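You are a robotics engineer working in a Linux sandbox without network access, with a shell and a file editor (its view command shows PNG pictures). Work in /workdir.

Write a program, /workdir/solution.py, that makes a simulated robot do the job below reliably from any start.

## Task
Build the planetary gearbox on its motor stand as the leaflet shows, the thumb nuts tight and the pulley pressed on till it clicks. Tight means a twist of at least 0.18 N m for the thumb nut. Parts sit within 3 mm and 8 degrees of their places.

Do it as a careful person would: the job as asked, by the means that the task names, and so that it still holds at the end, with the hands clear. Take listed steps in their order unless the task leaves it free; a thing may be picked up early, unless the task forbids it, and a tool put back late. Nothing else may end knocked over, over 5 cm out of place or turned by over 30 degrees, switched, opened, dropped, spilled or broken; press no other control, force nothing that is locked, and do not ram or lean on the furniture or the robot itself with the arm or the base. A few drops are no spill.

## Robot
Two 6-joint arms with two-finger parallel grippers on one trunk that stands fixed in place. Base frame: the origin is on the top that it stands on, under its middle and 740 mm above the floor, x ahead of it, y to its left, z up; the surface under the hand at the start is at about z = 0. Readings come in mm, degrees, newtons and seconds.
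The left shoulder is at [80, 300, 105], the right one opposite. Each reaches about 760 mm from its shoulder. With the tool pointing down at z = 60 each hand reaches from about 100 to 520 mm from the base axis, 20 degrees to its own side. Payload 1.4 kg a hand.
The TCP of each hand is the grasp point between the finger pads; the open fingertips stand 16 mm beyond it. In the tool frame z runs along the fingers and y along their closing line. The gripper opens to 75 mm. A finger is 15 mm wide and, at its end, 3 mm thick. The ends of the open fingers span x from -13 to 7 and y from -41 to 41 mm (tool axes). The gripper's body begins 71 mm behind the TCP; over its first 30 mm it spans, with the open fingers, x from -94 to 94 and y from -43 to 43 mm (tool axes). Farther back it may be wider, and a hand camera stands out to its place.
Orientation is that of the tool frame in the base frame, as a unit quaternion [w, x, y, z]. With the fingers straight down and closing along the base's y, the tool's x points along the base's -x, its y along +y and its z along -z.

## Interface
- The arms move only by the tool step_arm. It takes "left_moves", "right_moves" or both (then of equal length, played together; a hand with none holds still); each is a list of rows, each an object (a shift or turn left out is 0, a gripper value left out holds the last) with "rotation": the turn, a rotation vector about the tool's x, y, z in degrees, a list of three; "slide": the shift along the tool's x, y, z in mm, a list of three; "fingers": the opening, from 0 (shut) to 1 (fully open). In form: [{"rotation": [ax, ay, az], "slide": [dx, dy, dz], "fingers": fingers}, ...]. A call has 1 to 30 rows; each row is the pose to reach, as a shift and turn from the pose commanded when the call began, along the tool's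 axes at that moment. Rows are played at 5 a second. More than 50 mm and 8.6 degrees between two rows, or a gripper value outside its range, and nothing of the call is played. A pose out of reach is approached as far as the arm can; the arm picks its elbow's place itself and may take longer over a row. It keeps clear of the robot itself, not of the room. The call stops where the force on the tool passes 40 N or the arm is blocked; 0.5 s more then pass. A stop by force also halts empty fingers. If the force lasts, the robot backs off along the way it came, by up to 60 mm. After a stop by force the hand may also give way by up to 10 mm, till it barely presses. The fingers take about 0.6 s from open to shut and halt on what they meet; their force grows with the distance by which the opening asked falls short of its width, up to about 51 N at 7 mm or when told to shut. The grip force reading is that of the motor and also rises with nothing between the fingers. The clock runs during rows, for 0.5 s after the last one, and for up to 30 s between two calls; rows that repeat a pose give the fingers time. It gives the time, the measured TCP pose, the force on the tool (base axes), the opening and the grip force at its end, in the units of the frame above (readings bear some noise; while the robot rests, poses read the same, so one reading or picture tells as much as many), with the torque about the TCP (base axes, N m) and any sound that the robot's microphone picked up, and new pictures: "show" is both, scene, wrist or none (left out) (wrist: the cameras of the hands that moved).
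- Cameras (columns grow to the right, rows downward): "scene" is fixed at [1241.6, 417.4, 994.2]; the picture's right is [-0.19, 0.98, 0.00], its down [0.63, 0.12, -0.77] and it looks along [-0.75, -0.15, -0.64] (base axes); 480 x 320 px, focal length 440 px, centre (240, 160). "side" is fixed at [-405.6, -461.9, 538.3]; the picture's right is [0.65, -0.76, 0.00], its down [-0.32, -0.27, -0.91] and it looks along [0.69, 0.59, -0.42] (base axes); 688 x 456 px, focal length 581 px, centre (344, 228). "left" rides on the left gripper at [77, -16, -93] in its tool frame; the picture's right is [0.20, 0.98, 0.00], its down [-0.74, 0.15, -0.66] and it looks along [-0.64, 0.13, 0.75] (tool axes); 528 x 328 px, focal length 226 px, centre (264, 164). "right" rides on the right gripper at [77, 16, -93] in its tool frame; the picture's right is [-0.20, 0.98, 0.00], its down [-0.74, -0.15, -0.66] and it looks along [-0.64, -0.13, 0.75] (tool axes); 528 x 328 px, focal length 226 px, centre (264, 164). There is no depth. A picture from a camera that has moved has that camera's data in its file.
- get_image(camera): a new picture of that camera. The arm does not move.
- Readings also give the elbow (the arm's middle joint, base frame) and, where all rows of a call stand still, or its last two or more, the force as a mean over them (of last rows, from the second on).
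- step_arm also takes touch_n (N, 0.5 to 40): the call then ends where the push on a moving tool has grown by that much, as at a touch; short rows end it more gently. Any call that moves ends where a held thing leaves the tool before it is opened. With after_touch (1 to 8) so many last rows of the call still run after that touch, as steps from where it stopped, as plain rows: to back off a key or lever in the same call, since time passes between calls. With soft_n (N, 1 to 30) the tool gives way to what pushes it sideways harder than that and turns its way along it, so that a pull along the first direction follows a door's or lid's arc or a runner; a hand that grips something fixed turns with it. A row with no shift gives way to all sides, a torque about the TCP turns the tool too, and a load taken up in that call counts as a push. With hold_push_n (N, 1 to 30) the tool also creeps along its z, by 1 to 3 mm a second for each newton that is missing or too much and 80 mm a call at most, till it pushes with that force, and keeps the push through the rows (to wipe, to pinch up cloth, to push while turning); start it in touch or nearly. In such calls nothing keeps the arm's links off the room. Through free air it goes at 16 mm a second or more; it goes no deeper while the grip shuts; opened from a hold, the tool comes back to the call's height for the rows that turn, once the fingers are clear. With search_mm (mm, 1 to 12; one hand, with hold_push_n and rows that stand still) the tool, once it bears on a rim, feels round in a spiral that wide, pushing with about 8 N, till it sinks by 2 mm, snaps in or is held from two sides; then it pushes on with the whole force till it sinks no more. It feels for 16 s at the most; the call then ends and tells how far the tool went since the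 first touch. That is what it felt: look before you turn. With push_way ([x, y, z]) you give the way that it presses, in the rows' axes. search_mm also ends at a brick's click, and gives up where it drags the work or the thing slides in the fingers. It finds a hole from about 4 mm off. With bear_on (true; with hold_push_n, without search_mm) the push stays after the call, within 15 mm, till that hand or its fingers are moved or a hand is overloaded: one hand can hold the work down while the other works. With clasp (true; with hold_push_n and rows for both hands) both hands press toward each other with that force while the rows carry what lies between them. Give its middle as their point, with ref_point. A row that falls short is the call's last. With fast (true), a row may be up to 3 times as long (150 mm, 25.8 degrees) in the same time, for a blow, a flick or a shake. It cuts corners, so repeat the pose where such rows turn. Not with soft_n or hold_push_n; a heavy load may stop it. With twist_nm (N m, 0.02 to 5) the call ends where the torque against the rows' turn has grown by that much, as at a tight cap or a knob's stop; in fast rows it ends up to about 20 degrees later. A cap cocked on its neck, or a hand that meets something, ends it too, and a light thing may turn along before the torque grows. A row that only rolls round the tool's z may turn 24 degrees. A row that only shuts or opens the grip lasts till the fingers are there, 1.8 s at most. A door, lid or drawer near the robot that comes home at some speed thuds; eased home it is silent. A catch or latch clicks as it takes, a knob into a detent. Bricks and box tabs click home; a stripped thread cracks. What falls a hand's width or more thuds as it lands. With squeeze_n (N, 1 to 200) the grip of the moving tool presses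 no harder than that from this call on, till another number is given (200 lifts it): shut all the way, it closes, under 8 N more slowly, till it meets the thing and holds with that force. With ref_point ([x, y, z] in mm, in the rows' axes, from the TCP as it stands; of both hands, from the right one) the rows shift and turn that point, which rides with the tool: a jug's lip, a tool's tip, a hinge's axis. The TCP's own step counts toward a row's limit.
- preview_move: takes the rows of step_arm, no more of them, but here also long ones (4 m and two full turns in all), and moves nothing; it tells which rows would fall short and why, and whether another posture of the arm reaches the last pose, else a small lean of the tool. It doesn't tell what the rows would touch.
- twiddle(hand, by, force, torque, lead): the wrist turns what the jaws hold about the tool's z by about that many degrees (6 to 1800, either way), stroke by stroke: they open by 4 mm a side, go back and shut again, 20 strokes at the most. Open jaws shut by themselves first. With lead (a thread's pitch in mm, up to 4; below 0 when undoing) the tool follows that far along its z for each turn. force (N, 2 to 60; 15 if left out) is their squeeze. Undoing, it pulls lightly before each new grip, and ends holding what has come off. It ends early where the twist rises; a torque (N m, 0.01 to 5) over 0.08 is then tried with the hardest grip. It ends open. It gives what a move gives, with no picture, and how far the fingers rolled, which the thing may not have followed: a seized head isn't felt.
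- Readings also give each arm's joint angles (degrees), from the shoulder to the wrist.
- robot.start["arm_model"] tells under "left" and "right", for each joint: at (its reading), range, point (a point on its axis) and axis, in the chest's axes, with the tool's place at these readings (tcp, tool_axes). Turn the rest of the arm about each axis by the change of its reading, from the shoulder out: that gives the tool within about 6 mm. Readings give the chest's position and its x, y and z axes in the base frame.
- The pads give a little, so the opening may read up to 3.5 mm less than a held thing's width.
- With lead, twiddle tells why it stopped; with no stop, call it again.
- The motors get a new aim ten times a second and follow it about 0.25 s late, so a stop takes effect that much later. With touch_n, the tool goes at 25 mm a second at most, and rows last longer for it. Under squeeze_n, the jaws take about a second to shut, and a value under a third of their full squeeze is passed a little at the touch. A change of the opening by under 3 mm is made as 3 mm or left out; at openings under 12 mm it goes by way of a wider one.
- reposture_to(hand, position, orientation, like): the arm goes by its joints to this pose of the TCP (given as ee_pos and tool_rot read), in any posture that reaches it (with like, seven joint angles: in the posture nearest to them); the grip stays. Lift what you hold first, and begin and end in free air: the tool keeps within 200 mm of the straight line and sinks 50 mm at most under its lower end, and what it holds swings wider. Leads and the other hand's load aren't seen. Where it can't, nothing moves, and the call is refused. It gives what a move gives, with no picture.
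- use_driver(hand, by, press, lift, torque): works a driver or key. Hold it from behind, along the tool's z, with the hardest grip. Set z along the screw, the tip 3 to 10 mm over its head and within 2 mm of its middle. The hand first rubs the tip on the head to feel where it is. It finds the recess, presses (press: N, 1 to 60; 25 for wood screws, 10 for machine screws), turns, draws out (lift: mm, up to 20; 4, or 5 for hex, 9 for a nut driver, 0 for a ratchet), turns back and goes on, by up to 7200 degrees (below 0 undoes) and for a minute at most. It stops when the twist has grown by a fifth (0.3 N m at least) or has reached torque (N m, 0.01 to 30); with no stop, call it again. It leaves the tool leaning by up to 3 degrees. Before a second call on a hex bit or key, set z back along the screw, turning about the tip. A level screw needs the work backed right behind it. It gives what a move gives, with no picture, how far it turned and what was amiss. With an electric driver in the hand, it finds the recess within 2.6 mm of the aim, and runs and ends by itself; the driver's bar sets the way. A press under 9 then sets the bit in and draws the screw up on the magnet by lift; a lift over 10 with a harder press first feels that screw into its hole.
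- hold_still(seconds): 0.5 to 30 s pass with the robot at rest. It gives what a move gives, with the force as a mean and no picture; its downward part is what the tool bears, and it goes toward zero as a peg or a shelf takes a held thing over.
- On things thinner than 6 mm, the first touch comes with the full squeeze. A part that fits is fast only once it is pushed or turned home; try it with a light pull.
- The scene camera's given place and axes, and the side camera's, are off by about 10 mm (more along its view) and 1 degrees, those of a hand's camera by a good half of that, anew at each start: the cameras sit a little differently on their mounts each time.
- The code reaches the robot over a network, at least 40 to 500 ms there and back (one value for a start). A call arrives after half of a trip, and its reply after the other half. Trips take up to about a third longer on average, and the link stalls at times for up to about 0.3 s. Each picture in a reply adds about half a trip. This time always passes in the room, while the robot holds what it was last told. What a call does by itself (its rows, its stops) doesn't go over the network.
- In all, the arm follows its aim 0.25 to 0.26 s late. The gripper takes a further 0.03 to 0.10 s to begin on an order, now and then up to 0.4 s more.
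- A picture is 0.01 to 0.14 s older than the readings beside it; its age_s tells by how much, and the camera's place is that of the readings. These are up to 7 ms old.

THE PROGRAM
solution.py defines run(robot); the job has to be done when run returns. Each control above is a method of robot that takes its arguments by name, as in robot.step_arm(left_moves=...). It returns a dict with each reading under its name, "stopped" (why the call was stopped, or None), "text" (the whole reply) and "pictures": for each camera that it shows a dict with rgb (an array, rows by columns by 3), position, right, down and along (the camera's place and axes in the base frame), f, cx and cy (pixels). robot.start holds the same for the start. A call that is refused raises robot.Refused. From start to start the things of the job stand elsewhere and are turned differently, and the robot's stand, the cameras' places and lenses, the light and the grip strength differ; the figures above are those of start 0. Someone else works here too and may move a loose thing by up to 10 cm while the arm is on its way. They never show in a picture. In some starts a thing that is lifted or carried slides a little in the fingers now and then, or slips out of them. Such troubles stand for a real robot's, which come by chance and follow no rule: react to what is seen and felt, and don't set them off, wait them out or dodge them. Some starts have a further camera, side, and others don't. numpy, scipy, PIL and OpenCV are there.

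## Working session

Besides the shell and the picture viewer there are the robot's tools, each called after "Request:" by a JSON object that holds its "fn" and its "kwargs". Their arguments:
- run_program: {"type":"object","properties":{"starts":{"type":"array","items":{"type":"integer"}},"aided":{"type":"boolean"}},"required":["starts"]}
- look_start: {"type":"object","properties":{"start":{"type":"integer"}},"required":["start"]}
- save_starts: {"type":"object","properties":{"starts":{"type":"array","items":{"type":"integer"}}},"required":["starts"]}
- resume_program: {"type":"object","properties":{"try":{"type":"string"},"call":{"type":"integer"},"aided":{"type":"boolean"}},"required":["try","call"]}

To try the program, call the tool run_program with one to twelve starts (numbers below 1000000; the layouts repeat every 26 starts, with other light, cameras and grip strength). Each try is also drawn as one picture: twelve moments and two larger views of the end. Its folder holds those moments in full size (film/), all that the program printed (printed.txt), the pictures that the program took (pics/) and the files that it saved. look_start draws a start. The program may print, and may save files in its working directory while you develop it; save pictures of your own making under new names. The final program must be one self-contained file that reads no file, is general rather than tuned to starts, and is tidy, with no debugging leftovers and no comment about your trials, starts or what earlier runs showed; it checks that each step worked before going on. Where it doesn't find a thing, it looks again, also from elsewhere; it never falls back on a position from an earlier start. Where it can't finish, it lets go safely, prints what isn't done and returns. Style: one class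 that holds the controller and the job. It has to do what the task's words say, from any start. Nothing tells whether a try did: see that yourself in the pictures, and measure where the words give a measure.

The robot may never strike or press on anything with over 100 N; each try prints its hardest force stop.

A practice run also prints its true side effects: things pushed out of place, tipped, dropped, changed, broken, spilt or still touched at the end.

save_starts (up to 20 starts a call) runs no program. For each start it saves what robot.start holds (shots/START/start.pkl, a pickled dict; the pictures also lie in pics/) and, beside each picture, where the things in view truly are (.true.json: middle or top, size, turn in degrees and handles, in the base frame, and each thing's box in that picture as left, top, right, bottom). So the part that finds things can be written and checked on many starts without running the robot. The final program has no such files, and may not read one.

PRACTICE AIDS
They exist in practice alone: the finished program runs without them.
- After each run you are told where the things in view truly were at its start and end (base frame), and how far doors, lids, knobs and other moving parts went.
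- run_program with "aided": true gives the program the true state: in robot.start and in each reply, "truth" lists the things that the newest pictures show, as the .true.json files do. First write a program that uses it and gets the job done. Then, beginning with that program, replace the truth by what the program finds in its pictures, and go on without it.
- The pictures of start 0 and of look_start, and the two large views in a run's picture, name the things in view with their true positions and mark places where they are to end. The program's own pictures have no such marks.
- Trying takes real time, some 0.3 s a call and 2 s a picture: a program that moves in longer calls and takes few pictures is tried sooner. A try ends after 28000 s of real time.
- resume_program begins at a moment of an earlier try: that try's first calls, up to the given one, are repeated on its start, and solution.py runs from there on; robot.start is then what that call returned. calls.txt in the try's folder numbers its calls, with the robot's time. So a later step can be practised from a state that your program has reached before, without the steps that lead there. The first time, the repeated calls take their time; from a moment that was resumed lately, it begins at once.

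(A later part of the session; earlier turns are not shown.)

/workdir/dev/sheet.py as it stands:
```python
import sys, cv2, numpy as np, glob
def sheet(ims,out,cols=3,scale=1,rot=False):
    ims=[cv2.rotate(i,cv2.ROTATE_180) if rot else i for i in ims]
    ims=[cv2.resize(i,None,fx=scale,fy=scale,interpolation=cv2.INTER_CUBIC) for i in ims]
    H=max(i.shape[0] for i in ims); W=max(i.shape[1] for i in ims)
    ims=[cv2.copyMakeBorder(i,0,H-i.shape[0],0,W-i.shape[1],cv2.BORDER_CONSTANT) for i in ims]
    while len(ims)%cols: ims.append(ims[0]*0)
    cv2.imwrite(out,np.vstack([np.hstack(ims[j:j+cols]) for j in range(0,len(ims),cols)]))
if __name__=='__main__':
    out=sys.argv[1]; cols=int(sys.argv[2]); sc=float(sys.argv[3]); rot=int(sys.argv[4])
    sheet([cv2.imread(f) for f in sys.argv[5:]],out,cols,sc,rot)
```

View /workdir/view/a.png

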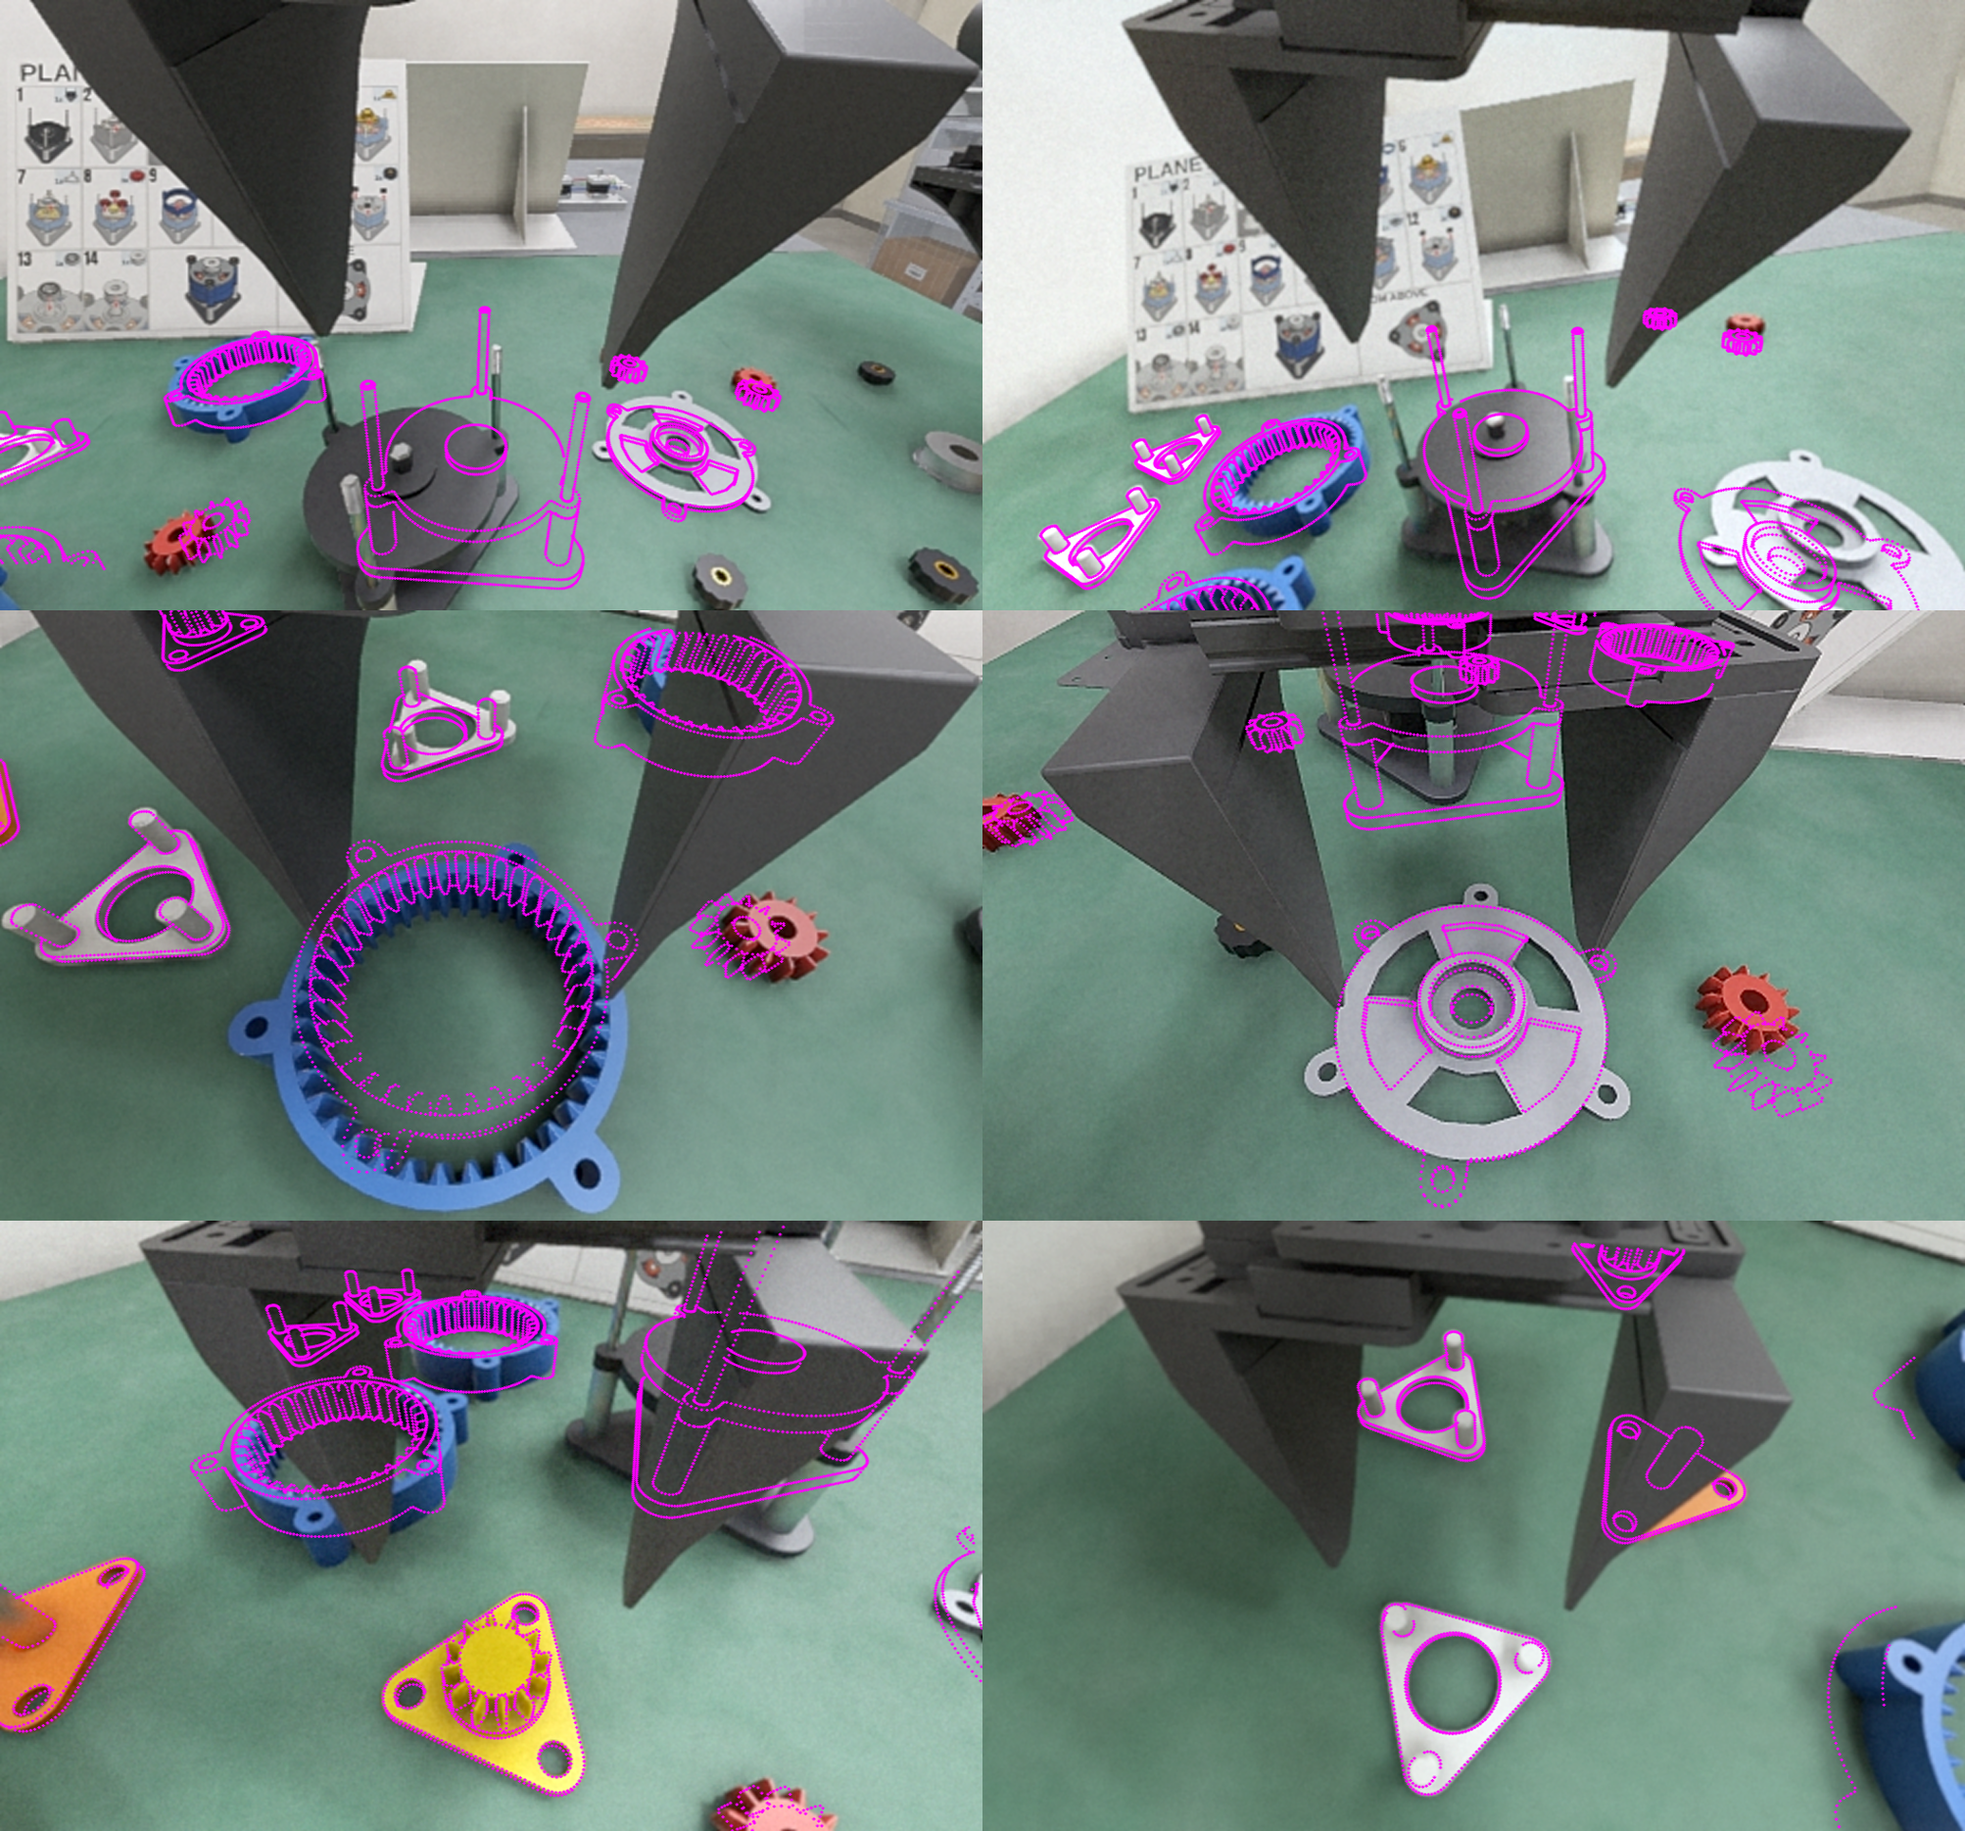

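```bash
cd /workdir; ls; wc -l dev/*.py; cat dev/base.py
```

```text
dev
layouts.py
pics
runs
shots
solution.py
start0
view
  136 dev/base.py
   73 dev/fitfinger.py
   51 dev/models.py
   11 dev/sheet.py
  141 dev/vis.py
  412 total
import numpy as np, cv2, pickle, time
from scipy.spatial.transform import Rotation as Rot
from scipy.optimize import least_squares
np.set_printoptions(precision=2, suppress=True, linewidth=160)
def rv(v): return cv2.Rodrigues(np.asarray(v,float))[0]
def logR(R): return Rot.from_matrix(R).as_rotvec()
def Rx(a): return rv([np.radians(a),0,0])
def Ry(a): return rv([0,np.radians(a),0])
def Rz(a): return rv([0,0,np.radians(a)])
def mk(R=np.eye(3),p=(0,0,0)):
    T=np.eye(4); T[:3,:3]=R; T[:3,3]=p; return T
def inv(T): return mk(T[:3,:3].T,-T[:3,:3].T@T[:3,3])
def quat2R(q): return Rot.from_quat([q[1],q[2],q[3],q[0]]).as_matrix()
def R2quat(R):
    q=Rot.from_matrix(R).as_quat(); return [float(q[3]),float(q[0]),float(q[1]),float(q[2])]
DOWN=np.diag([-1.,1,-1])
def camT(p):
    M=np.column_stack([p['right'],p['down'],p['along']]); U,_,V=np.linalg.svd(M)
    return mk(U@V,p['position'])
def pose(r,h): return mk(quat2R(r[h+'_tool_rot']),r[h+'_ee_pos'])
class Kin:
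    def __init__(s,start,h):
        m=start['arm_model'][h]; s.h=h
        I=[0,1,3,4,5,6]
        s.at=np.array(m['at'])[I]; s.rng=np.array(m['range'])[I]
        c=np.array([0,0,105.])
        s.pt=np.array(m['point'])[I]+c; s.ax=np.array(m['axis'])[I]; s.ax/=np.linalg.norm(s.ax,axis=1)[:,None]
        U,_,V=np.linalg.svd(np.array(m['tool_axes']).T)
        s.T0=mk(U@V,np.array(m['tcp'])+c)
    def fk(s,q,jac=False):
        T=np.eye(4); A=[];P=[]
        for i in range(6):
            A.append(T[:3,:3]@s.ax[i]); P.append(T[:3,:3]@s.pt[i]+T[:3,3])
            R=rv(s.ax[i]*np.radians(q[i]-s.at[i])); T=T@mk(R,s.pt[i]-R@s.pt[i])
        T=T@s.T0
        if jac:
            A=np.array(A);P=np.array(P)
            return T,np.vstack([np.cross(A,T[:3,3]-P).T,A.T]),P
        return T
    def ik(s,T,q0=None,margin=0):
        q=np.array(s.at if q0 is None else q0,float)
        for it in range(60):
            C,J,_=s.fk(q,True)
            e=np.r_[T[:3,3]-C[:3,3],200*logR(T[:3,:3]@C[:3,:3].T)]
            if np.linalg.norm(e)<0.02: break
            J=J.copy(); J[3:]*=200
            d=np.degrees(np.linalg.solve(J.T@J+25*np.eye(6),J.T@e)); d*=min(1,25/np.abs(d).max())
            q=np.clip(q+d,s.rng[:,0]+margin,s.rng[:,1]-margin)
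        return q,np.linalg.norm(e)
class Bot:
    def __init__(s,robot):
        s.robot=robot; s.r=robot.start
        s.kin={h:Kin(robot.start,h) for h in('left','right')} if 'arm_model' in robot.start else pickle.load(open('/workdir/dev/kin.pkl','rb'))
        s.cmd={h:pose(s.r,h) for h in('left','right')}
        s.log=[]
    def q(s,h): return np.array(s.r[h+'_joint angles'])[[0,1,3,4,5,6]]
    def pose(s,h): return pose(s.r,h)
    def rows(s,h,Ts,fingers=None,**kw):
        C=s.cmd[h]; rows=[]
        for T in Ts:
            D=inv(C)@T
            row={'slide':[float(x) for x in D[:3,3]],'rotation':[float(x) for x in np.degrees(logR(D[:3,:3]))]}
            if fingers is not None: row['fingers']=float(fingers)
            rows.append(row)
        s.r=s.robot.step_arm(**{h+'_moves':rows},**kw)
        s.cmd[h]=Ts[-1].copy()
        if s.r['stopped']: print('STOP',s.r['stopped']); s.cmd[h]=s.pose(h)
        for k in s.r:
            if 'reach' in k or 'sound' in k: print(k,s.r[k])
        return s.r
    def line(s,h,T,step=30,ang=7,**kw):
        C=s.cmd[h]; w=logR(T[:3,:3]@C[:3,:3].T); d=T[:3,3]-C[:3,3]
        n=max(1,int(np.ceil(max(np.linalg.norm(d)/step,np.degrees(np.linalg.norm(w))/ang))))
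        Ts=[mk(rv(w*k/n)@C[:3,:3],C[:3,3]+d*k/n) for k in range(1,n+1)]
        return s.play(h,Ts,**kw)
    def play(s,h,Ts,show=None,**kw):
        for i in range(0,len(Ts),20):
            last=i+20>=len(Ts)
            r=s.rows(h,Ts[i:i+20],**kw,**({'show':show} if show and last else {}))
            if r['stopped']: break
        return r
    def joint(s,h,q1,**kw):
        k=s.kin[h]; q0,_=k.ik(s.cmd[h],s.q(h))
        n=1
        while True:
            Ts=[k.fk(q0+(q1-q0)*j/n) for j in range(n+1)]
            ok=all(np.linalg.norm(a[:3,3]-b[:3,3])<40 and np.degrees(np.linalg.norm(logR(a[:3,:3].T@b[:3,:3])))<8 for a,b in zip(Ts,Ts[1:]))
            if ok: break
            n+=1
        return s.play(h,Ts[1:],**kw)
    def pic(s,h,tag=''):
        s.r=s.robot.hold_still(seconds=0.5)
        r=s.robot.get_image(camera=h); p=r['pictures'][h]
        s.log.append(dict(tag=tag,h=h,pic=p,r={k:v for k,v in s.r.items() if k not in('pictures','text')},cmd=s.cmd.get(h),truth=r.get('truth')))
        return p
    def save(s,f='log.pkl'): pickle.dump(s.log,open(f,'wb'))
def camtool(start,h): return inv(pose(start,h))@camT(start['pictures'][h])
def look_q(k,X,pos,direction,q0,margin=3,roll0=0):
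    """joint angles that put the camera at pos, looking along direction"""
    direction=np.array(direction,float); direction/=np.linalg.norm(direction)
    def f(q):
        C=k.fk(q)@X
        return np.r_[C[:3,3]-pos,200*(C[:3,2]-direction),0.02*(q[4]-90),0.02*(q[5]-roll0)]
    r=least_squares(f,np.clip(q0,k.rng[:,0]+margin+.1,k.rng[:,1]-margin-.1),bounds=(k.rng[:,0]+margin,k.rng[:,1]-margin))
    return r.x,np.linalg.norm(r.fun[:6])

def hit(p,u,v,z=0):
    r=p['along']+p['right']*(u-p['cx'])/p['f']+p['down']*(v-p['cy'])/p['f']
    return p['position']+r*(z-p['position'][2])/r[2]
def hand_pts(X):
    return np.array([[0,-41,16],[0,41,16],[-94,43,-71],[-94,-43,-71],[94,43,-71],[94,-43,-71],X[:3,3]+[10,0,15]])
def view_q(k,X,P,elev,dist,az=None,pix=(0,-80),q0=None,zmin=35):
    """camera sees P at pixel offset pix from the centre, from elevation elev"""
    ray=np.array([pix[0],pix[1],226.4]); ray/=np.linalg.norm(ray); H=hand_pts(X)
    base=k.pt[0][:2]; a0=np.degrees(np.arctan2(*(np.array(P[:2])-base)[::-1]))
    a=np.radians(a0+(az or 0)); e=np.radians(elev)
    d=np.array([np.cos(a)*np.cos(e),np.sin(a)*np.cos(e),-np.sin(e)])
    def f(q):
        T=k.fk(q); C=T@X
        z=(H@T[:3,:3].T+T[:3,3])[:,2]
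        return np.r_[C[:3,3]-(P-d*dist),200*(C[:3,:3]@ray-d),0.3*(q[4]-90),5*np.minimum(z-zmin,0)]
    q0=np.array([a0*k.ax[0][2],20,90,60,90,0.]); lo=k.rng[:,0]+3; hi=k.rng[:,1]-3; lo[2]=20
    r=least_squares(f,np.clip(q0,lo+.1,hi-.1),bounds=(lo,hi))
    return r.x,np.linalg.norm(r.fun[:6])
def lift_q(k,q,z=190):
    q=q.copy()
    def f(x):
        T=k.fk(np.r_[q[0],x,q[4:]]); return np.r_[T[2,3]-z,0.3*(T[:2,3]-T0[:2,3]),0.5*(x.sum()-q[1:4].sum())]
    T0=k.fk(q)
    if T0[2,3]>z: return q
    lo=k.rng[1:4,0]+3; hi=k.rng[1:4,1]-3; lo[1]=20
    q[1:4]=least_squares(f,np.clip(q[1:4],lo+.1,hi-.1),bounds=(lo,hi)).x
    return q
def via(b,h,q,**kw):
    k=b.kin[h]; q0,_=k.ik(b.cmd[h],b.q(h))
    b.joint(h,lift_q(k,q0)); b.joint(h,lift_q(k,q)); return b.joint(h,q,**kw)
```

```bash
cd /workdir; cat dev/vis.py; cat dev/models.py; cat dev/fitfinger.py
```

```text
from base import *
from types import SimpleNamespace as NS
def polar(r,a): a=np.radians(a); return np.stack([r*np.cos(a),r*np.sin(a)],-1)
def circle(r,at=(0,0),n=24,turn=0): return polar(r,turn+np.arange(n)*360/n)+at
def thirds(pts): return np.vstack([pts@Rz(a)[:2,:2].T for a in(0,120,240)])
def triangle(R,r): return thirds(polar(r,np.linspace(-60,60,9))+(R,0))
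def lugged(R,Rs,r):
    a=np.degrees(np.arcsin(r/R))
    return thirds(np.vstack([polar(r,np.linspace(-90,90,11))+(Rs,0),polar(R,np.linspace(a,120-a,28))]))
def at_z(poly,z): return np.column_stack([poly,np.full(len(poly),z)])
def prism(poly,z0,z1,**kw): return NS(rings=np.array([at_z(poly,z0),at_z(poly,z1)]),**{**dict(hole=False,sharp=True,w=1.),**kw})
def turned(profile,at=(0,0),n=24,**kw):
    return NS(rings=np.array([at_z(circle(r,at,n),z) for r,z in profile]),**{**dict(hole=False,sharp=True,w=1.),**kw})
def teeth(n,r0,r1,w0,w1,z0,z1,roof,slope,turn=0,roofed_below=True):
    """pointed teeth that stand from radius r0 (root) to r1 (tip)"""
    rm=(r0+r1)/2; wm=0.62*w0+0.38*w1
    def sec(z,k,dz):
        p=np.array([[r0,-w0/2*k,z],[rm,-wm/2*k,z+dz/2],[r1,-w1/2*k,z+dz],[r1,w1/2*k,z+dz],[rm,wm/2*k,z+dz/2],[r0,w0/2*k,z]])
        return p if r1>r0 else p[::-1]
    rings=np.array([sec(z0,0.1 if roofed_below else 1,slope if roofed_below else 0),sec(z0+roof,1,0),sec(z1-roof,1,0),sec(z1,0.1,-slope)])
    return [NS(rings=rings@Rz(turn+360*i/n).T,hole=False,sharp=False,w=0.6) for i in range(n)]
def unit(v): return v/(np.linalg.norm(v,axis=-1,keepdims=True)+1e-12)
def build(lofts,step=1.5,solid=True):
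    E=[]
    for li,L in enumerate(lofts):
        S=L.rings[:,::-1] if L.hole else L.rings
        nxt=np.roll(S,-1,1)
        F=unit(np.cross(nxt[:-1]-S[:-1]+nxt[1:]-S[1:],S[1:]-S[:-1]+nxt[1:]-nxt[:-1]))
        cap=np.zeros_like(F[:1]); cap[...,2]=1
        G=np.concatenate([cap if getattr(L,'blind',False) else -cap,F,cap])
        for A,B,n1,n2,ring in((S,nxt,G[:-1],G[1:],1),(S[:-1],S[1:],np.roll(F,1,1),F,0)):
            A,B,n1,n2=(x.reshape(-1,3) for x in(A,B,n1,n2))
            sharp=((n1*n2).sum(1)<0.8)&bool(L.sharp and ring)
            ln=np.linalg.norm(B-A,axis=1)
            cnt=np.maximum(1,np.round(ln/step/(1 if ring else 1.3))).astype(int)*(ln>0.3)
            i=np.repeat(np.arange(len(A)),cnt); t=(np.concatenate([np.arange(c) for c in cnt])+0.5)/cnt[i]
            w=L.w*np.minimum(ln/np.maximum(cnt,1)/step,1)*np.where(n1[:,2]<-0.99,0.5,1)
            E.append(np.column_stack([A[i]+(B-A)[i]*t[:,None],unit(B-A)[i],n1[i],n2[i],sharp[i],w[i],np.full(len(i),li)]))
    E=np.vstack(E); E=E[E[:,13]>0]
    m=NS(P=E[:,:3],T=E[:,3:6],N1=E[:,6:9],N2=E[:,9:12],sharp=E[:,12]>0,w=E[:,13],loft=E[:,14].astype(int))
    allp=np.vstack([L.rings.reshape(-1,3) for L in lofts])
    m.lo=allp.min(0)-1; m.hi=allp.max(0)+1; m.radius=np.hypot(*allp[:,:2].T).max(); m.height=allp[:,2].max()
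    if solid:
        nx,ny,nz=np.ceil((m.hi-m.lo)*2).astype(int)
        V=np.zeros((nz,ny,nx),np.uint8)
        for k in range(nz):
            z=m.lo[2]+(k+0.5)/2
            for L in lofts:
                zs=L.rings[:,:,2].mean(1)
                if zs[0]<=z<zs[-1]:
                    j=np.searchsorted(zs,z,'right')-1; t=(z-zs[j])/(zs[j+1]-zs[j])
                    p=(L.rings[j]*(1-t)+L.rings[j+1]*t)[:,:2]
                    cv2.fillPoly(V[k],[np.round(((p-m.lo[:2])*2-0.5)*16).astype(np.int32)],0 if L.hole else 1,shift=4)
            V[k]=cv2.erode(V[k],np.ones((3,3),np.uint8))
        V[1:-1]&=V[:-2]&V[2:]
        m.V=V>0
    return m
def blocked(m,P,eye):
    """which of the points P (in the part's frame) does the part hide from the eye"""
    D=unit(eye-P); D=np.where(np.abs(D)<1e-6,1e-6,D)
    a=(m.lo-P)/D; b=(m.hi-P)/D
    t0=np.maximum(np.minimum(a,b).max(1),0.6); t1=np.maximum(a,b).min(1)
    out=np.zeros(len(P),bool); i=np.nonzero(t1>t0)[0]
    if len(i):
        n=int(min((t1-t0)[i].max()/0.9+2,110))
        t=(t0[i,None]+(t1-t0)[i,None]*np.linspace(0,1,n)).astype(np.float32)
        ix=[np.clip((((P[i,c]-m.lo[c])*2).astype(np.float32)[:,None]+(D[i,c]*2).astype(np.float32)[:,None]*t).astype(np.int32),0,m.V.shape[2-c]-1) for c in range(3)]
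        out[i]=m.V[ix[2],ix[1],ix[0]].any(1)
    return out
def apply(T,P): return P@T[:3,:3].T+T[:3,3]
def project(v,X): return X[...,:2]/np.maximum(X[...,2:],1)*v.f+v.c
def view(p):
    img=cv2.GaussianBlur(p['rgb'].astype(np.float32),(0,0),0.6)
    return NS(img=img,rgb=p['rgb'],f=p['f'],c=np.array([p['cx']-0.5,p['cy']-0.5]),free=np.ones(img.shape[:2],bool))
def visible(v,m,T,others=(),self_hide=True):
    eye=inv(T)[:3,3]; D=unit(eye-m.P)
    f1=(m.N1*D).sum(1)>0; f2=(m.N2*D).sum(1)>0
    i=np.nonzero((f1^f2)|(m.sharp&f1))[0]
    X=apply(T,m.P[i]); u=project(v,X); H,W=v.free.shape
    ok=(X[:,2]>15)&(u>2).all(1)&(u<(W-3,H-3)).all(1)&(np.abs((m.T[i]*D[i]).sum(1))<0.95)
    i=i[ok]; u=np.round(u[ok]).astype(int); i=i[v.free[u[:,1],u[:,0]]]
    if self_hide and hasattr(m,'V'): i=i[~blocked(m,m.P[i],eye)]
    for m2,T2 in others:
        A=inv(T2); i=i[~blocked(m2,apply(A@T,m.P[i]),A[:3,3])]
    return i
def normals(v,P,Tn,T):
    X=apply(T,P); u=project(v,X); t=unit(project(v,X+0.1*Tn@T[:3,:3].T)-u)
    return u,np.column_stack([t[:,1],-t[:,0]])
def peaks(v,u,n,reach,img=None):
    """offsets along the normals, and strengths, of the picture's edges near the points u"""
    s=np.arange(-reach-1,reach+1.01,0.5)
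    M=(u[:,None]+n[:,None]*s[:,None]).astype(np.float32)
    prof=cv2.remap(v.img if img is None else img,M[...,0],M[...,1],cv2.INTER_CUBIC,borderMode=cv2.BORDER_REPLICATE)
    g=prof[:,2:]-prof[:,:-2]; g=np.sqrt((g*g).sum(-1)) if g.ndim==3 else np.abs(g)
    a,b,c=g[:,:-2],g[:,1:-1],g[:,2:]
    top=(b>=a)&(b>c)
    off=s[2:-2]+0.25*(a-c)/np.minimum(a-2*b+c,-1e-6)*top
    return off,b*top
def pose_jac(v,P,T,n):
    X=apply(T,P); g=np.column_stack([n,-(n*X[:,:2]).sum(1)/X[:,2]])*v.f/X[:,2:]
    g=g@T[:3,:3]
    return np.hstack([g,np.cross(P,g)])
def nudge(T,x): return T@mk(rv(x[3:]),x[:3])
def gap(A,B):
    D=inv(A)@B; return np.r_[D[:3,3],logR(D[:3,:3])]
def match(off,g,shift,sigma,floor=6.):
    st=g*g/(g*g+floor**2*4)*np.sqrt(np.minimum(g,60)/60)
    like=st*np.exp(-0.5*((off-shift[:,None])/sigma)**2)
    j=like.argmax(1); r=np.arange(len(j))
    return off[r,j]-shift,like[r,j]
def refine(v,P,Tn,w,T,prior_T,prior_info,sigmas=(3,2,1.3,0.9,0.7),px=1.0):
    for sg in sigmas:
        u,n=normals(v,P,Tn,T); off,g=peaks(v,u,n,np.ceil(2.5*sg)); J=pose_jac(v,P,T,n)
        x=np.zeros(6); e=gap(prior_T,T)
        for it in range(4):
            r,like=match(off,g,J@x,sg); W=w*like/px**2
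            H=(J.T*W)@J
            x+=np.linalg.solve(H+prior_info,J.T@(W*r)-prior_info@(e+x))
        T=nudge(T,x)
    return T,H,(w*like).sum()/max(w.sum(),1e-6)
def info(*s): return np.diag(1/np.r_[s[:3],np.radians(s[3:])]**2)
def oriented(v):
    if not hasattr(v,'ori'):
        gx=cv2.Sobel(v.img,-1,1,0,scale=1/8); gy=cv2.Sobel(v.img,-1,0,1,scale=1/8)
        a,b,c=(gx*gx).sum(2),(gx*gy).sum(2),(gy*gy).sum(2)
        mag=np.sqrt(a+c); k=mag/(mag+8)/(a+c+1e-6)
        v.ori=np.dstack([(a-c)*k,2*b*k])*v.free[...,None]
    return v.ori
def shift_scores(v,u,n,w,reach,blur=1.0):
    """how well the edges u, n lie on the picture's, for all shifts up to reach"""
    O=cv2.GaussianBlur(oriented(v),(0,0),blur)
    lo=np.floor(u.min(0)).astype(int); sz=np.ceil(u.max(0)).astype(int)-lo+1
    K=np.zeros((sz[1],sz[0],2),np.float32); ij=np.round(u-lo).astype(int)
    np.add.at(K,(ij[:,1],ij[:,0]),np.column_stack([n[:,0]**2-n[:,1]**2,2*n[:,0]*n[:,1]])*w[:,None])
    O=cv2.copyMakeBorder(O,*[reach+2]*4,cv2.BORDER_CONSTANT)
    return cv2.matchTemplate(O[lo[1]+2:lo[1]+2+sz[1]+2*reach,lo[0]+2:lo[0]+2+sz[0]+2*reach],K,cv2.TM_CCORR)
def draw(v,items,scale=3,gamma=0.8):
    im=cv2.resize((255*(v.rgb[:,:,::-1]/255.)**gamma).astype(np.uint8),None,fx=scale,fy=scale,interpolation=cv2.INTER_CUBIC)
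    for X in items:
        for x,y in (project(v,X)+0.5)*scale-0.5: cv2.circle(im,(int(x*16),int(y*16)),int(16*max(1,scale/4)),(255,0,255),-1,cv2.LINE_AA,4)
    return im
from vis import *
DIM=dict(Rs=59.,Ro=53.,rl=7.,
 sb_r=15.,sb_h=8.,post=7.,pl_lo=47.,pl_hi=55.,boss_r=18.,boss_h=4.5,hex_r=5.8,hex_top=72.,stud=3.,
 ring_h=24.5,ring_in=48.,ring_tip=42.5,ring_hole=3.5,ring_w0=5.,ring_w1=2.,ring_roof=2.5,
 Rp=30.,tri_r=9.,car_t=4.5,car_hole=18.5,pin=4.5,car_h=23.,pin_ch=1.,
 pl_root=11.5,pl_tip=17.,pl_bore=5.,pl_w0=2.6,pl_w1=1.,roof=3.,slope=1.,
 sun_root=11.7,sun_tip=17.5,sun_hex=6.1,sun_w0=3.4,sun_w1=1.6,
 gp_t=4.5,gp_hole=5.,gp_boss=18.,gp_bh=9.5,gp_h=24.,
 out_t=4.5,out_h=36.,shaft=6.,
 cov_t=4.,cov_hub=20.,cov_h=13.,cov_seat=16.3,cov_bore=8.,cov_floor=7.,cov_hole=3.5,win0=23.,win1=43.,wina=27.,
 br_r=16.,br_h=9.,br_bore=6.3,br_s0=9.,br_s1=13.,
 pu_r=20.,pu_h=20.,pu_bore=6.5,pu_hub=17.,pu_fl=1.5,
 nut_r=12.5,nut_r2=11.5,nut_lo=5.,nut_hub=7.,nut_in=4.5,nut_bore=3.)
import os,json
if os.path.exists('/workdir/dev/dims.json'): DIM.update(json.load(open('/workdir/dev/dims.json')))
def lofts(name,D):
    d=NS(**D); studs=polar(d.Rs,np.array([0,120,240])); pins=polar(d.Rp,np.array([0,120,240]))
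    if name=='stand':
        return [prism(triangle(d.Rs,d.sb_r),0,d.sb_h)]+[prism(circle(d.post,c),d.sb_h,d.pl_lo,w=0.5) for c in studs]+[prism(lugged(d.Ro,d.Rs,d.rl),d.pl_lo,d.pl_hi),
          prism(circle(d.boss_r,n=48),d.pl_hi,d.pl_hi+d.boss_h)]+[turned([(d.stud,d.pl_hi),(d.stud,121),(d.stud-0.8,122)],c,w=0.7) for c in studs]
    if name=='hex': return [prism(circle(d.hex_r,n=6),d.pl_hi+d.boss_h,d.hex_top)]
    if name=='ring':
        return [prism(lugged(d.Ro,d.Rs,d.rl),0,d.ring_h),prism(circle(d.ring_in,n=72),0,d.ring_h,hole=True,w=0.5)]+[prism(circle(d.ring_hole,c,16),0,d.ring_h,hole=True) for c in studs]+teeth(36,d.ring_in,d.ring_tip,d.ring_w0,d.ring_w1,0.5,d.ring_h-0.5,d.ring_roof,1,turn=D.get('ring_turn',0))
    if name=='carrier':
        return [prism(triangle(d.Rp,d.tri_r),0,d.car_t),prism(circle(d.car_hole,n=48),0,d.car_t,hole=True)]+[turned([(d.pin,d.car_t),(d.pin,d.car_h-d.pin_ch),(d.pin-d.pin_ch,d.car_h)],c,sharp=False) for c in pins]
    if name=='planet':
        return [prism(circle(d.pl_root,n=36),0,14),prism(circle(d.pl_bore),0,14,hole=True)]+teeth(12,d.pl_root,d.pl_tip,d.pl_w0,d.pl_w1,0,14,d.roof,d.slope,turn=D.get('pl_turn',0))
    if name=='sun':
        return [prism(circle(d.sun_root,n=36),0,14),prism(circle(d.sun_hex,n=6,turn=D.get('hex_turn',0)),0,14,hole=True)]+teeth(12,d.sun_root,d.sun_tip,d.sun_w0,d.sun_w1,0,14,d.roof,d.slope,turn=D.get('sun_turn',0))
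    if name=='geared':
        return [prism(triangle(d.Rp,d.tri_r),0,d.gp_t)]+[prism(circle(d.gp_hole,c),0,d.gp_t,hole=True) for c in pins]+[prism(circle(d.gp_boss,n=48),d.gp_t,d.gp_bh,w=0.5),prism(circle(d.sun_root,n=36),d.gp_bh,d.gp_h)]+teeth(12,d.sun_root,d.sun_tip,d.sun_w0,d.sun_w1,d.gp_bh,d.gp_h,d.roof,d.slope,turn=D.get('gp_turn',0),roofed_below=False)
    if name=='output':
        return [prism(triangle(d.Rp,d.tri_r),0,d.out_t)]+[prism(circle(d.gp_hole,c),0,d.out_t,hole=True) for c in pins]+[turned([(d.shaft,d.out_t),(d.shaft,d.out_h-1),(d.shaft-1,d.out_h)],sharp=False)]
    if name=='cover':
        a=np.linspace(-d.wina,d.wina,4); win=np.vstack([polar(d.win1,a),polar(d.win0,a[::-1])])
        return [prism(lugged(d.Ro,d.Rs,d.rl),0,d.cov_t),prism(circle(d.cov_hub,n=48),d.cov_t,d.cov_h),prism(circle(d.cov_seat,n=48),d.cov_floor,d.cov_h,hole=True,blind=True),prism(circle(d.cov_bore),0,d.cov_floor,hole=True)]+[prism(circle(d.cov_hole,c,16),0,d.cov_t,hole=True) for c in studs]+[prism(win@Rz(t)[:2,:2].T,0,d.cov_t,hole=True) for t in(60,180,300)]
    if name=='bearing':
        return [prism(circle(d.br_r,n=48),0,d.br_h),prism(circle(d.br_s1,n=36),d.br_h-0.2,d.br_h,hole=True),prism(circle(d.br_s0,n=36),d.br_h-0.2,d.br_h),prism(circle(d.br_bore),0,d.br_h,hole=True)]
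    if name=='pulley':
        return [prism(circle(d.pu_r,n=48),0,d.pu_fl),prism(circle(d.pu_hub,n=48),d.pu_fl,d.pu_h-d.pu_fl,w=0.5),prism(circle(d.pu_r,n=48),d.pu_h-d.pu_fl,d.pu_h),prism(circle(d.pu_bore),0,d.pu_h,hole=True)]
    if name=='nut':
        return [prism(circle(d.nut_hub),0,d.nut_lo,w=0.3),prism(circle(d.nut_r2,n=36),d.nut_lo,14),prism(circle(d.nut_in,n=16),13.9,14.1,w=2),prism(circle(d.nut_bore,n=16),0,14.1,hole=True,w=2)]
NAMES='stand hex ring carrier planet sun geared output cover bearing pulley nut'.split()
def models(D=DIM): return {n:build(lofts(n,D)) for n in NAMES}
TRUE={'geared carrier plate':('geared',7.5),'gearbox cover':('cover',6.5),'thumb nut':('nut',0),'planet carrier':('carrier',7.5),'planet gear':('planet',0),'gearbox motor stand':('stand',10.5),'ring gear':('ring',6.5),'ball bearing':('bearing',0),'sun gear':('sun',0),'output plate':('output',7.5)}
def truth_parts(tr):
    out=[]
    for t in tr:
        n,off=TRUE.get(t['name'],('pulley',0)); R=Rz(t['yaw']+(180 if n in('ring','cover','stand') else 0))
        out.append((n,mk(R,np.r_[t['centre'][:2],t['foot_top_z'][0]]-R@[off,0,0])))
    return out
from models import *
from sheet import sheet
import glob
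FZ=np.array([-62,-50,-35,-20,-8,0,6,11,16.])
F0=np.array([[-80,-62,-45,-32,-22,-16,-12,-8,-4],[12,11,9.5,8,7,6.5,6,5.5,5],[1.5,1.2,1,.7,.4,.2,0,0,0],[23,20,15,11,7,5,4,3,2.5]],float)
def finger(F):
    rings=np.array([[[a,c,z],[b,c,z],[b,d,z],[a,d*0.8+c*0.2,z]] for z,a,b,c,d in zip(FZ,*F)])
    return rings
def fmodel(F,w):
    R=finger(F)+[0,w/2,0]; R2=(R*[1,-1,1])[:,::-1]
    return build([NS(rings=r,hole=False,sharp=False,w=1.) for r in(R,R2)],step=1e9,solid=False)
def samples(F,w,X,sel=None):
    """silhouette samples: long edges and the tip's rim"""
    R=finger(F)+[0,w/2,0]; out=[];keep=[]
    for S in (R,(R*[1,-1,1])[:,::-1]):
        nxt=np.roll(S,-1,1); Fn=unit(np.cross(nxt[:-1]-S[:-1]+nxt[1:]-S[1:],S[1:]-S[:-1]+nxt[1:]-nxt[:-1]))
        for k in range(len(S)-1):
            for i in range(4):
                for t in np.linspace(0.1,0.9,7 if k<4 else 4):
                    p=S[k,i]*(1-t)+S[k+1,i]*t; d=X[:3,3]-p
                    out.append(np.r_[p,unit(S[k+1,i]-S[k,i])]); keep.append((Fn[k,i]@d>0)!=(Fn[k,i-1]@d>0))
        for i in range(4):
            for t in ((0.2,0.4,0.6,0.8) if i%2==0 else (0.35,0.65)):
                p=S[-1,i]*(1-t)+nxt[-1,i]*t; out.append(np.r_[p,unit(nxt[-1,i]-S[-1,i])]); keep.append(Fn[-1,i]@(X[:3,3]-p)>0)
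    out=np.array(out); sel=np.array(keep) if sel is None else sel
    return out[sel,:3],out[sel,3:],sel
sets=[]
for r in('009_start0','009_start9','009_start16'):
    L=pickle.load(open(f'runs/{r}/log.pkl','rb'))
    for h in('left','right'):
        E=[e for e in L if e['h']==h and e['tag']=='fingers'][:3]
        sets.append(dict(name=r+h,X0=inv(pose(E[0]['r'],h))@camT(E[0]['pic']),pics=[(view(e['pic']),e['r'][h+'_width']) for e in E]))
for i in range(26):
    d=pickle.load(open(f'shots/{i}/start.pkl','rb'))
    for h in('left','right'):
        if i not in(0,9,16): sets.append(dict(name=str(i)+h,X0=camtool(d,h),pics=[(view(d['pictures'][h]),75.)]))
F=F0.copy()
if os.path.exists('dev/finger.npy'): F=np.load('dev/finger.npy')
for s in sets:
    v,w=s['pics'][0]; best=None
    for dz in np.arange(-24,25,3):
        X=s['X0']@mk(p=(0,0,dz)); P,Tn,_=samples(F,w,X); k=P[:,2]>-35
        u,n=normals(v,P[k],Tn[k],inv(X)); ok=(u>2).all(1)&(u<(525,325)).all(1)
        S=shift_scores(v,u[ok],n[ok],np.ones(ok.sum()),30,1.5); y,x=np.unravel_index(S.argmax(),S.shape)
        if best is None or S.max()>best[0]: best=(S.max(),X@mk(p=(-(x-30)*(115-dz)/226,-(y-30)*(115-dz)/226,0)))
    s['T']=inv(best[1])
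def prior(s,T): return gap(s['X0'],inv(T))/np.r_[4,4,9,[0.007]*3]
for it,sg in enumerate([5,4,4,3,3,2,2,1.5,1.5,1,1,1,.8,.8]):
    nF=F.size; N=nF+6*len(sets); H=np.zeros((N,N)); b=np.zeros(N); tot=[]
    for si,s in enumerate(sets):
        ix=np.r_[np.arange(nF),nF+6*si+np.arange(6)]
        for v,w in s['pics']:
            T=s['T']; P,Tn,sel=samples(F,w,inv(T)); u,n=normals(v,P,Tn,T); ok=(u>2).all(1)&(u<(525,325)).all(1)
            off,g=peaks(v,u,n,np.ceil(2.5*sg)); r,like=match(off,g,np.zeros(len(u)),sg); like*=ok
            key=round(w)
            cache=globals().setdefault('cache',{})
            if (it,) not in cache:
                allsel=np.ones(len(sel),bool); P0=samples(F,75,inv(T),allsel)[0]
                cache[(it,)]=np.array([samples(F+0.01*(np.arange(nF)==j).reshape(F.shape),75,inv(T),allsel)[0]-P0 for j in range(nF)])/0.01
            Jp=pose_jac(v,P,T,n); J=np.hstack([np.einsum('jnc,nc->nj',cache[(it,)][:,sel],Jp[:,:3]),Jp])
            H[np.ix_(ix,ix)]+=(J.T*like)@J; b[ix]+=J.T@(like*r); tot.append(like.sum()/ok.sum()); s['score']=tot[-1]
        e=prior(s,s['T']); J=np.array([(prior(s,nudge(s['T'],1e-4*np.eye(6)[j]))-e)/1e-4 for j in range(6)]).T
        H[np.ix_(ix[nF:],ix[nF:])]+=J.T@J; b[ix[nF:]]-=J.T@e
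    sig=np.array([[4]*9,[1.5]*9,[.7,.7,.7,.5,.3,.1,.02,.02,.02],[2]*9],float).ravel()
    H[:nF,:nF]+=np.diag(1/sig**2); b[:nF]+=(F0-F).ravel()/sig**2
    x=np.linalg.solve(H,b); F+=x[:nF].reshape(F.shape)
    for si,s in enumerate(sets): s['T']=nudge(s['T'],x[nF+6*si:nF+6*si+6])
    print(it,np.mean(tot))
print(F); np.save('dev/finger.npy',F)
G=np.array([gap(s['X0'],inv(s['T']))*[1,1,1,57.3,57.3,57.3] for s in sets])
for s,g in list(zip(sets,G))[:14]: print(s['name'],g,round(s['score'],2))
print(G.mean(0),G.std(0),sorted([round(s['score'],2) for s in sets])[:10])
sheet([draw(v,[apply(s['T'],samples(F,w,inv(s['T']))[0])],2)[150:,150:-150] for s in sets[:2]+sets[6:9] for v,w in s['pics']],'view/a.png',3,0.85,1)
```

```bash
cd /workdir; time python3 dev/fitfinger.py; cat dev/sheet.py
```

```text
0 0.7894334345861657
1 0.8292328979710464
2 0.8359527077389618
3 0.8297584034549033
4 0.8310892513095438
5 0.8190993472178689
6 0.819993967222613
7 0.8077183408387834
8 0.8073059874691808
9 0.7834994139363471
10 0.7832456120905993
11 0.7824519574266632
12 0.76611314001749
13 0.766576362837071
[[-82.47 -65.08 -49.35 -35.58 -24.8  -17.86 -12.35  -7.77  -3.14]
 [  1.83   6.34   8.34   7.93   7.39   7.74   7.66   7.77   7.65]
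 [  3.94   3.21   2.38   1.34   0.64   0.17   0.     0.    -0.  ]
 [ 29.3   25.13  17.07  11.02   7.01   5.63   4.52   3.58   2.67]]
009_start0left [ 5.73 -2.6  -1.97 -0.54  0.16 -0.54] 0.6
009_start0right [ 3.95 -1.99 -0.1   0.32  0.06 -0.63] 0.8
009_start9left [ 2.55 -3.68  5.31 -0.36  0.19 -0.  ] 0.72
009_start9right [ 2.78 -0.14 -2.57  0.33 -0.17 -0.15] 0.82
009_start16left [ 2.63 -3.37  1.48  0.05  0.32  0.26] 0.67
009_start16right [ 1.94  2.08 -1.04 -0.32  0.13  0.49] 0.76
1left [-6.4  -2.69 16.45  0.37 -0.13 -0.14] 0.78
1right [-1.67  3.07  3.51  0.05 -0.1   0.16] 0.83
2left [-5.74  2.9  -5.71 -0.   -0.12 -0.12] 0.57
2right [-1.42 -1.55  8.91 -0.21 -0.04  0.04] 0.87
3left [-2.25 -1.91  0.35 -0.51 -0.12 -0.49] 0.85
3right [-2.27 -6.86 14.51  0.46  0.01  0.02] 0.74
4left [ 0.37  4.51 -4.85 -0.1  -0.36 -0.07] 0.72
4right [ 1.6  -3.4   3.31  0.47 -0.04  0.5 ] 0.87
[-0.34 -1.82  0.34  0.01 -0.   -0.03] [3.58 3.27 7.11 0.28 0.16 0.33] [np.float64(0.57), np.float64(0.57), np.float64(0.59), np.float64(0.59), np.float64(0.6), np.float64(0.62), np.float64(0.66), np.float64(0.67), np.float64(0.67), np.float64(0.67)]
import sys, cv2, numpy as np, glob
def sheet(ims,out,cols=3,scale=1,rot=False):
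    ims=[cv2.rotate(i,cv2.ROTATE_180) if rot else i for i in ims]
    ims=[cv2.resize(i,None,fx=scale,fy=scale,interpolation=cv2.INTER_CUBIC) for i in ims]
    H=max(i.shape[0] for i in ims); W=max(i.shape[1] for i in ims)
    ims=[cv2.copyMakeBorder(i,0,H-i.shape[0],0,W-i.shape[1],cv2.BORDER_CONSTANT) for i in ims]
    while len(ims)%cols: ims.append(ims[0]*0)
    cv2.imwrite(out,np.vstack([np.hstack(ims[j:j+cols]) for j in range(0,len(ims),cols)]))
if __name__=='__main__':
    out=sys.argv[1]; cols=int(sys.argv[2]); sc=float(sys.argv[3]); rot=int(sys.argv[4])
    sheet([cv2.imread(f) for f in sys.argv[5:]],out,cols,sc,rot)
real	0m24.825s
user	0m24.282s
sys	0m0.491s
```

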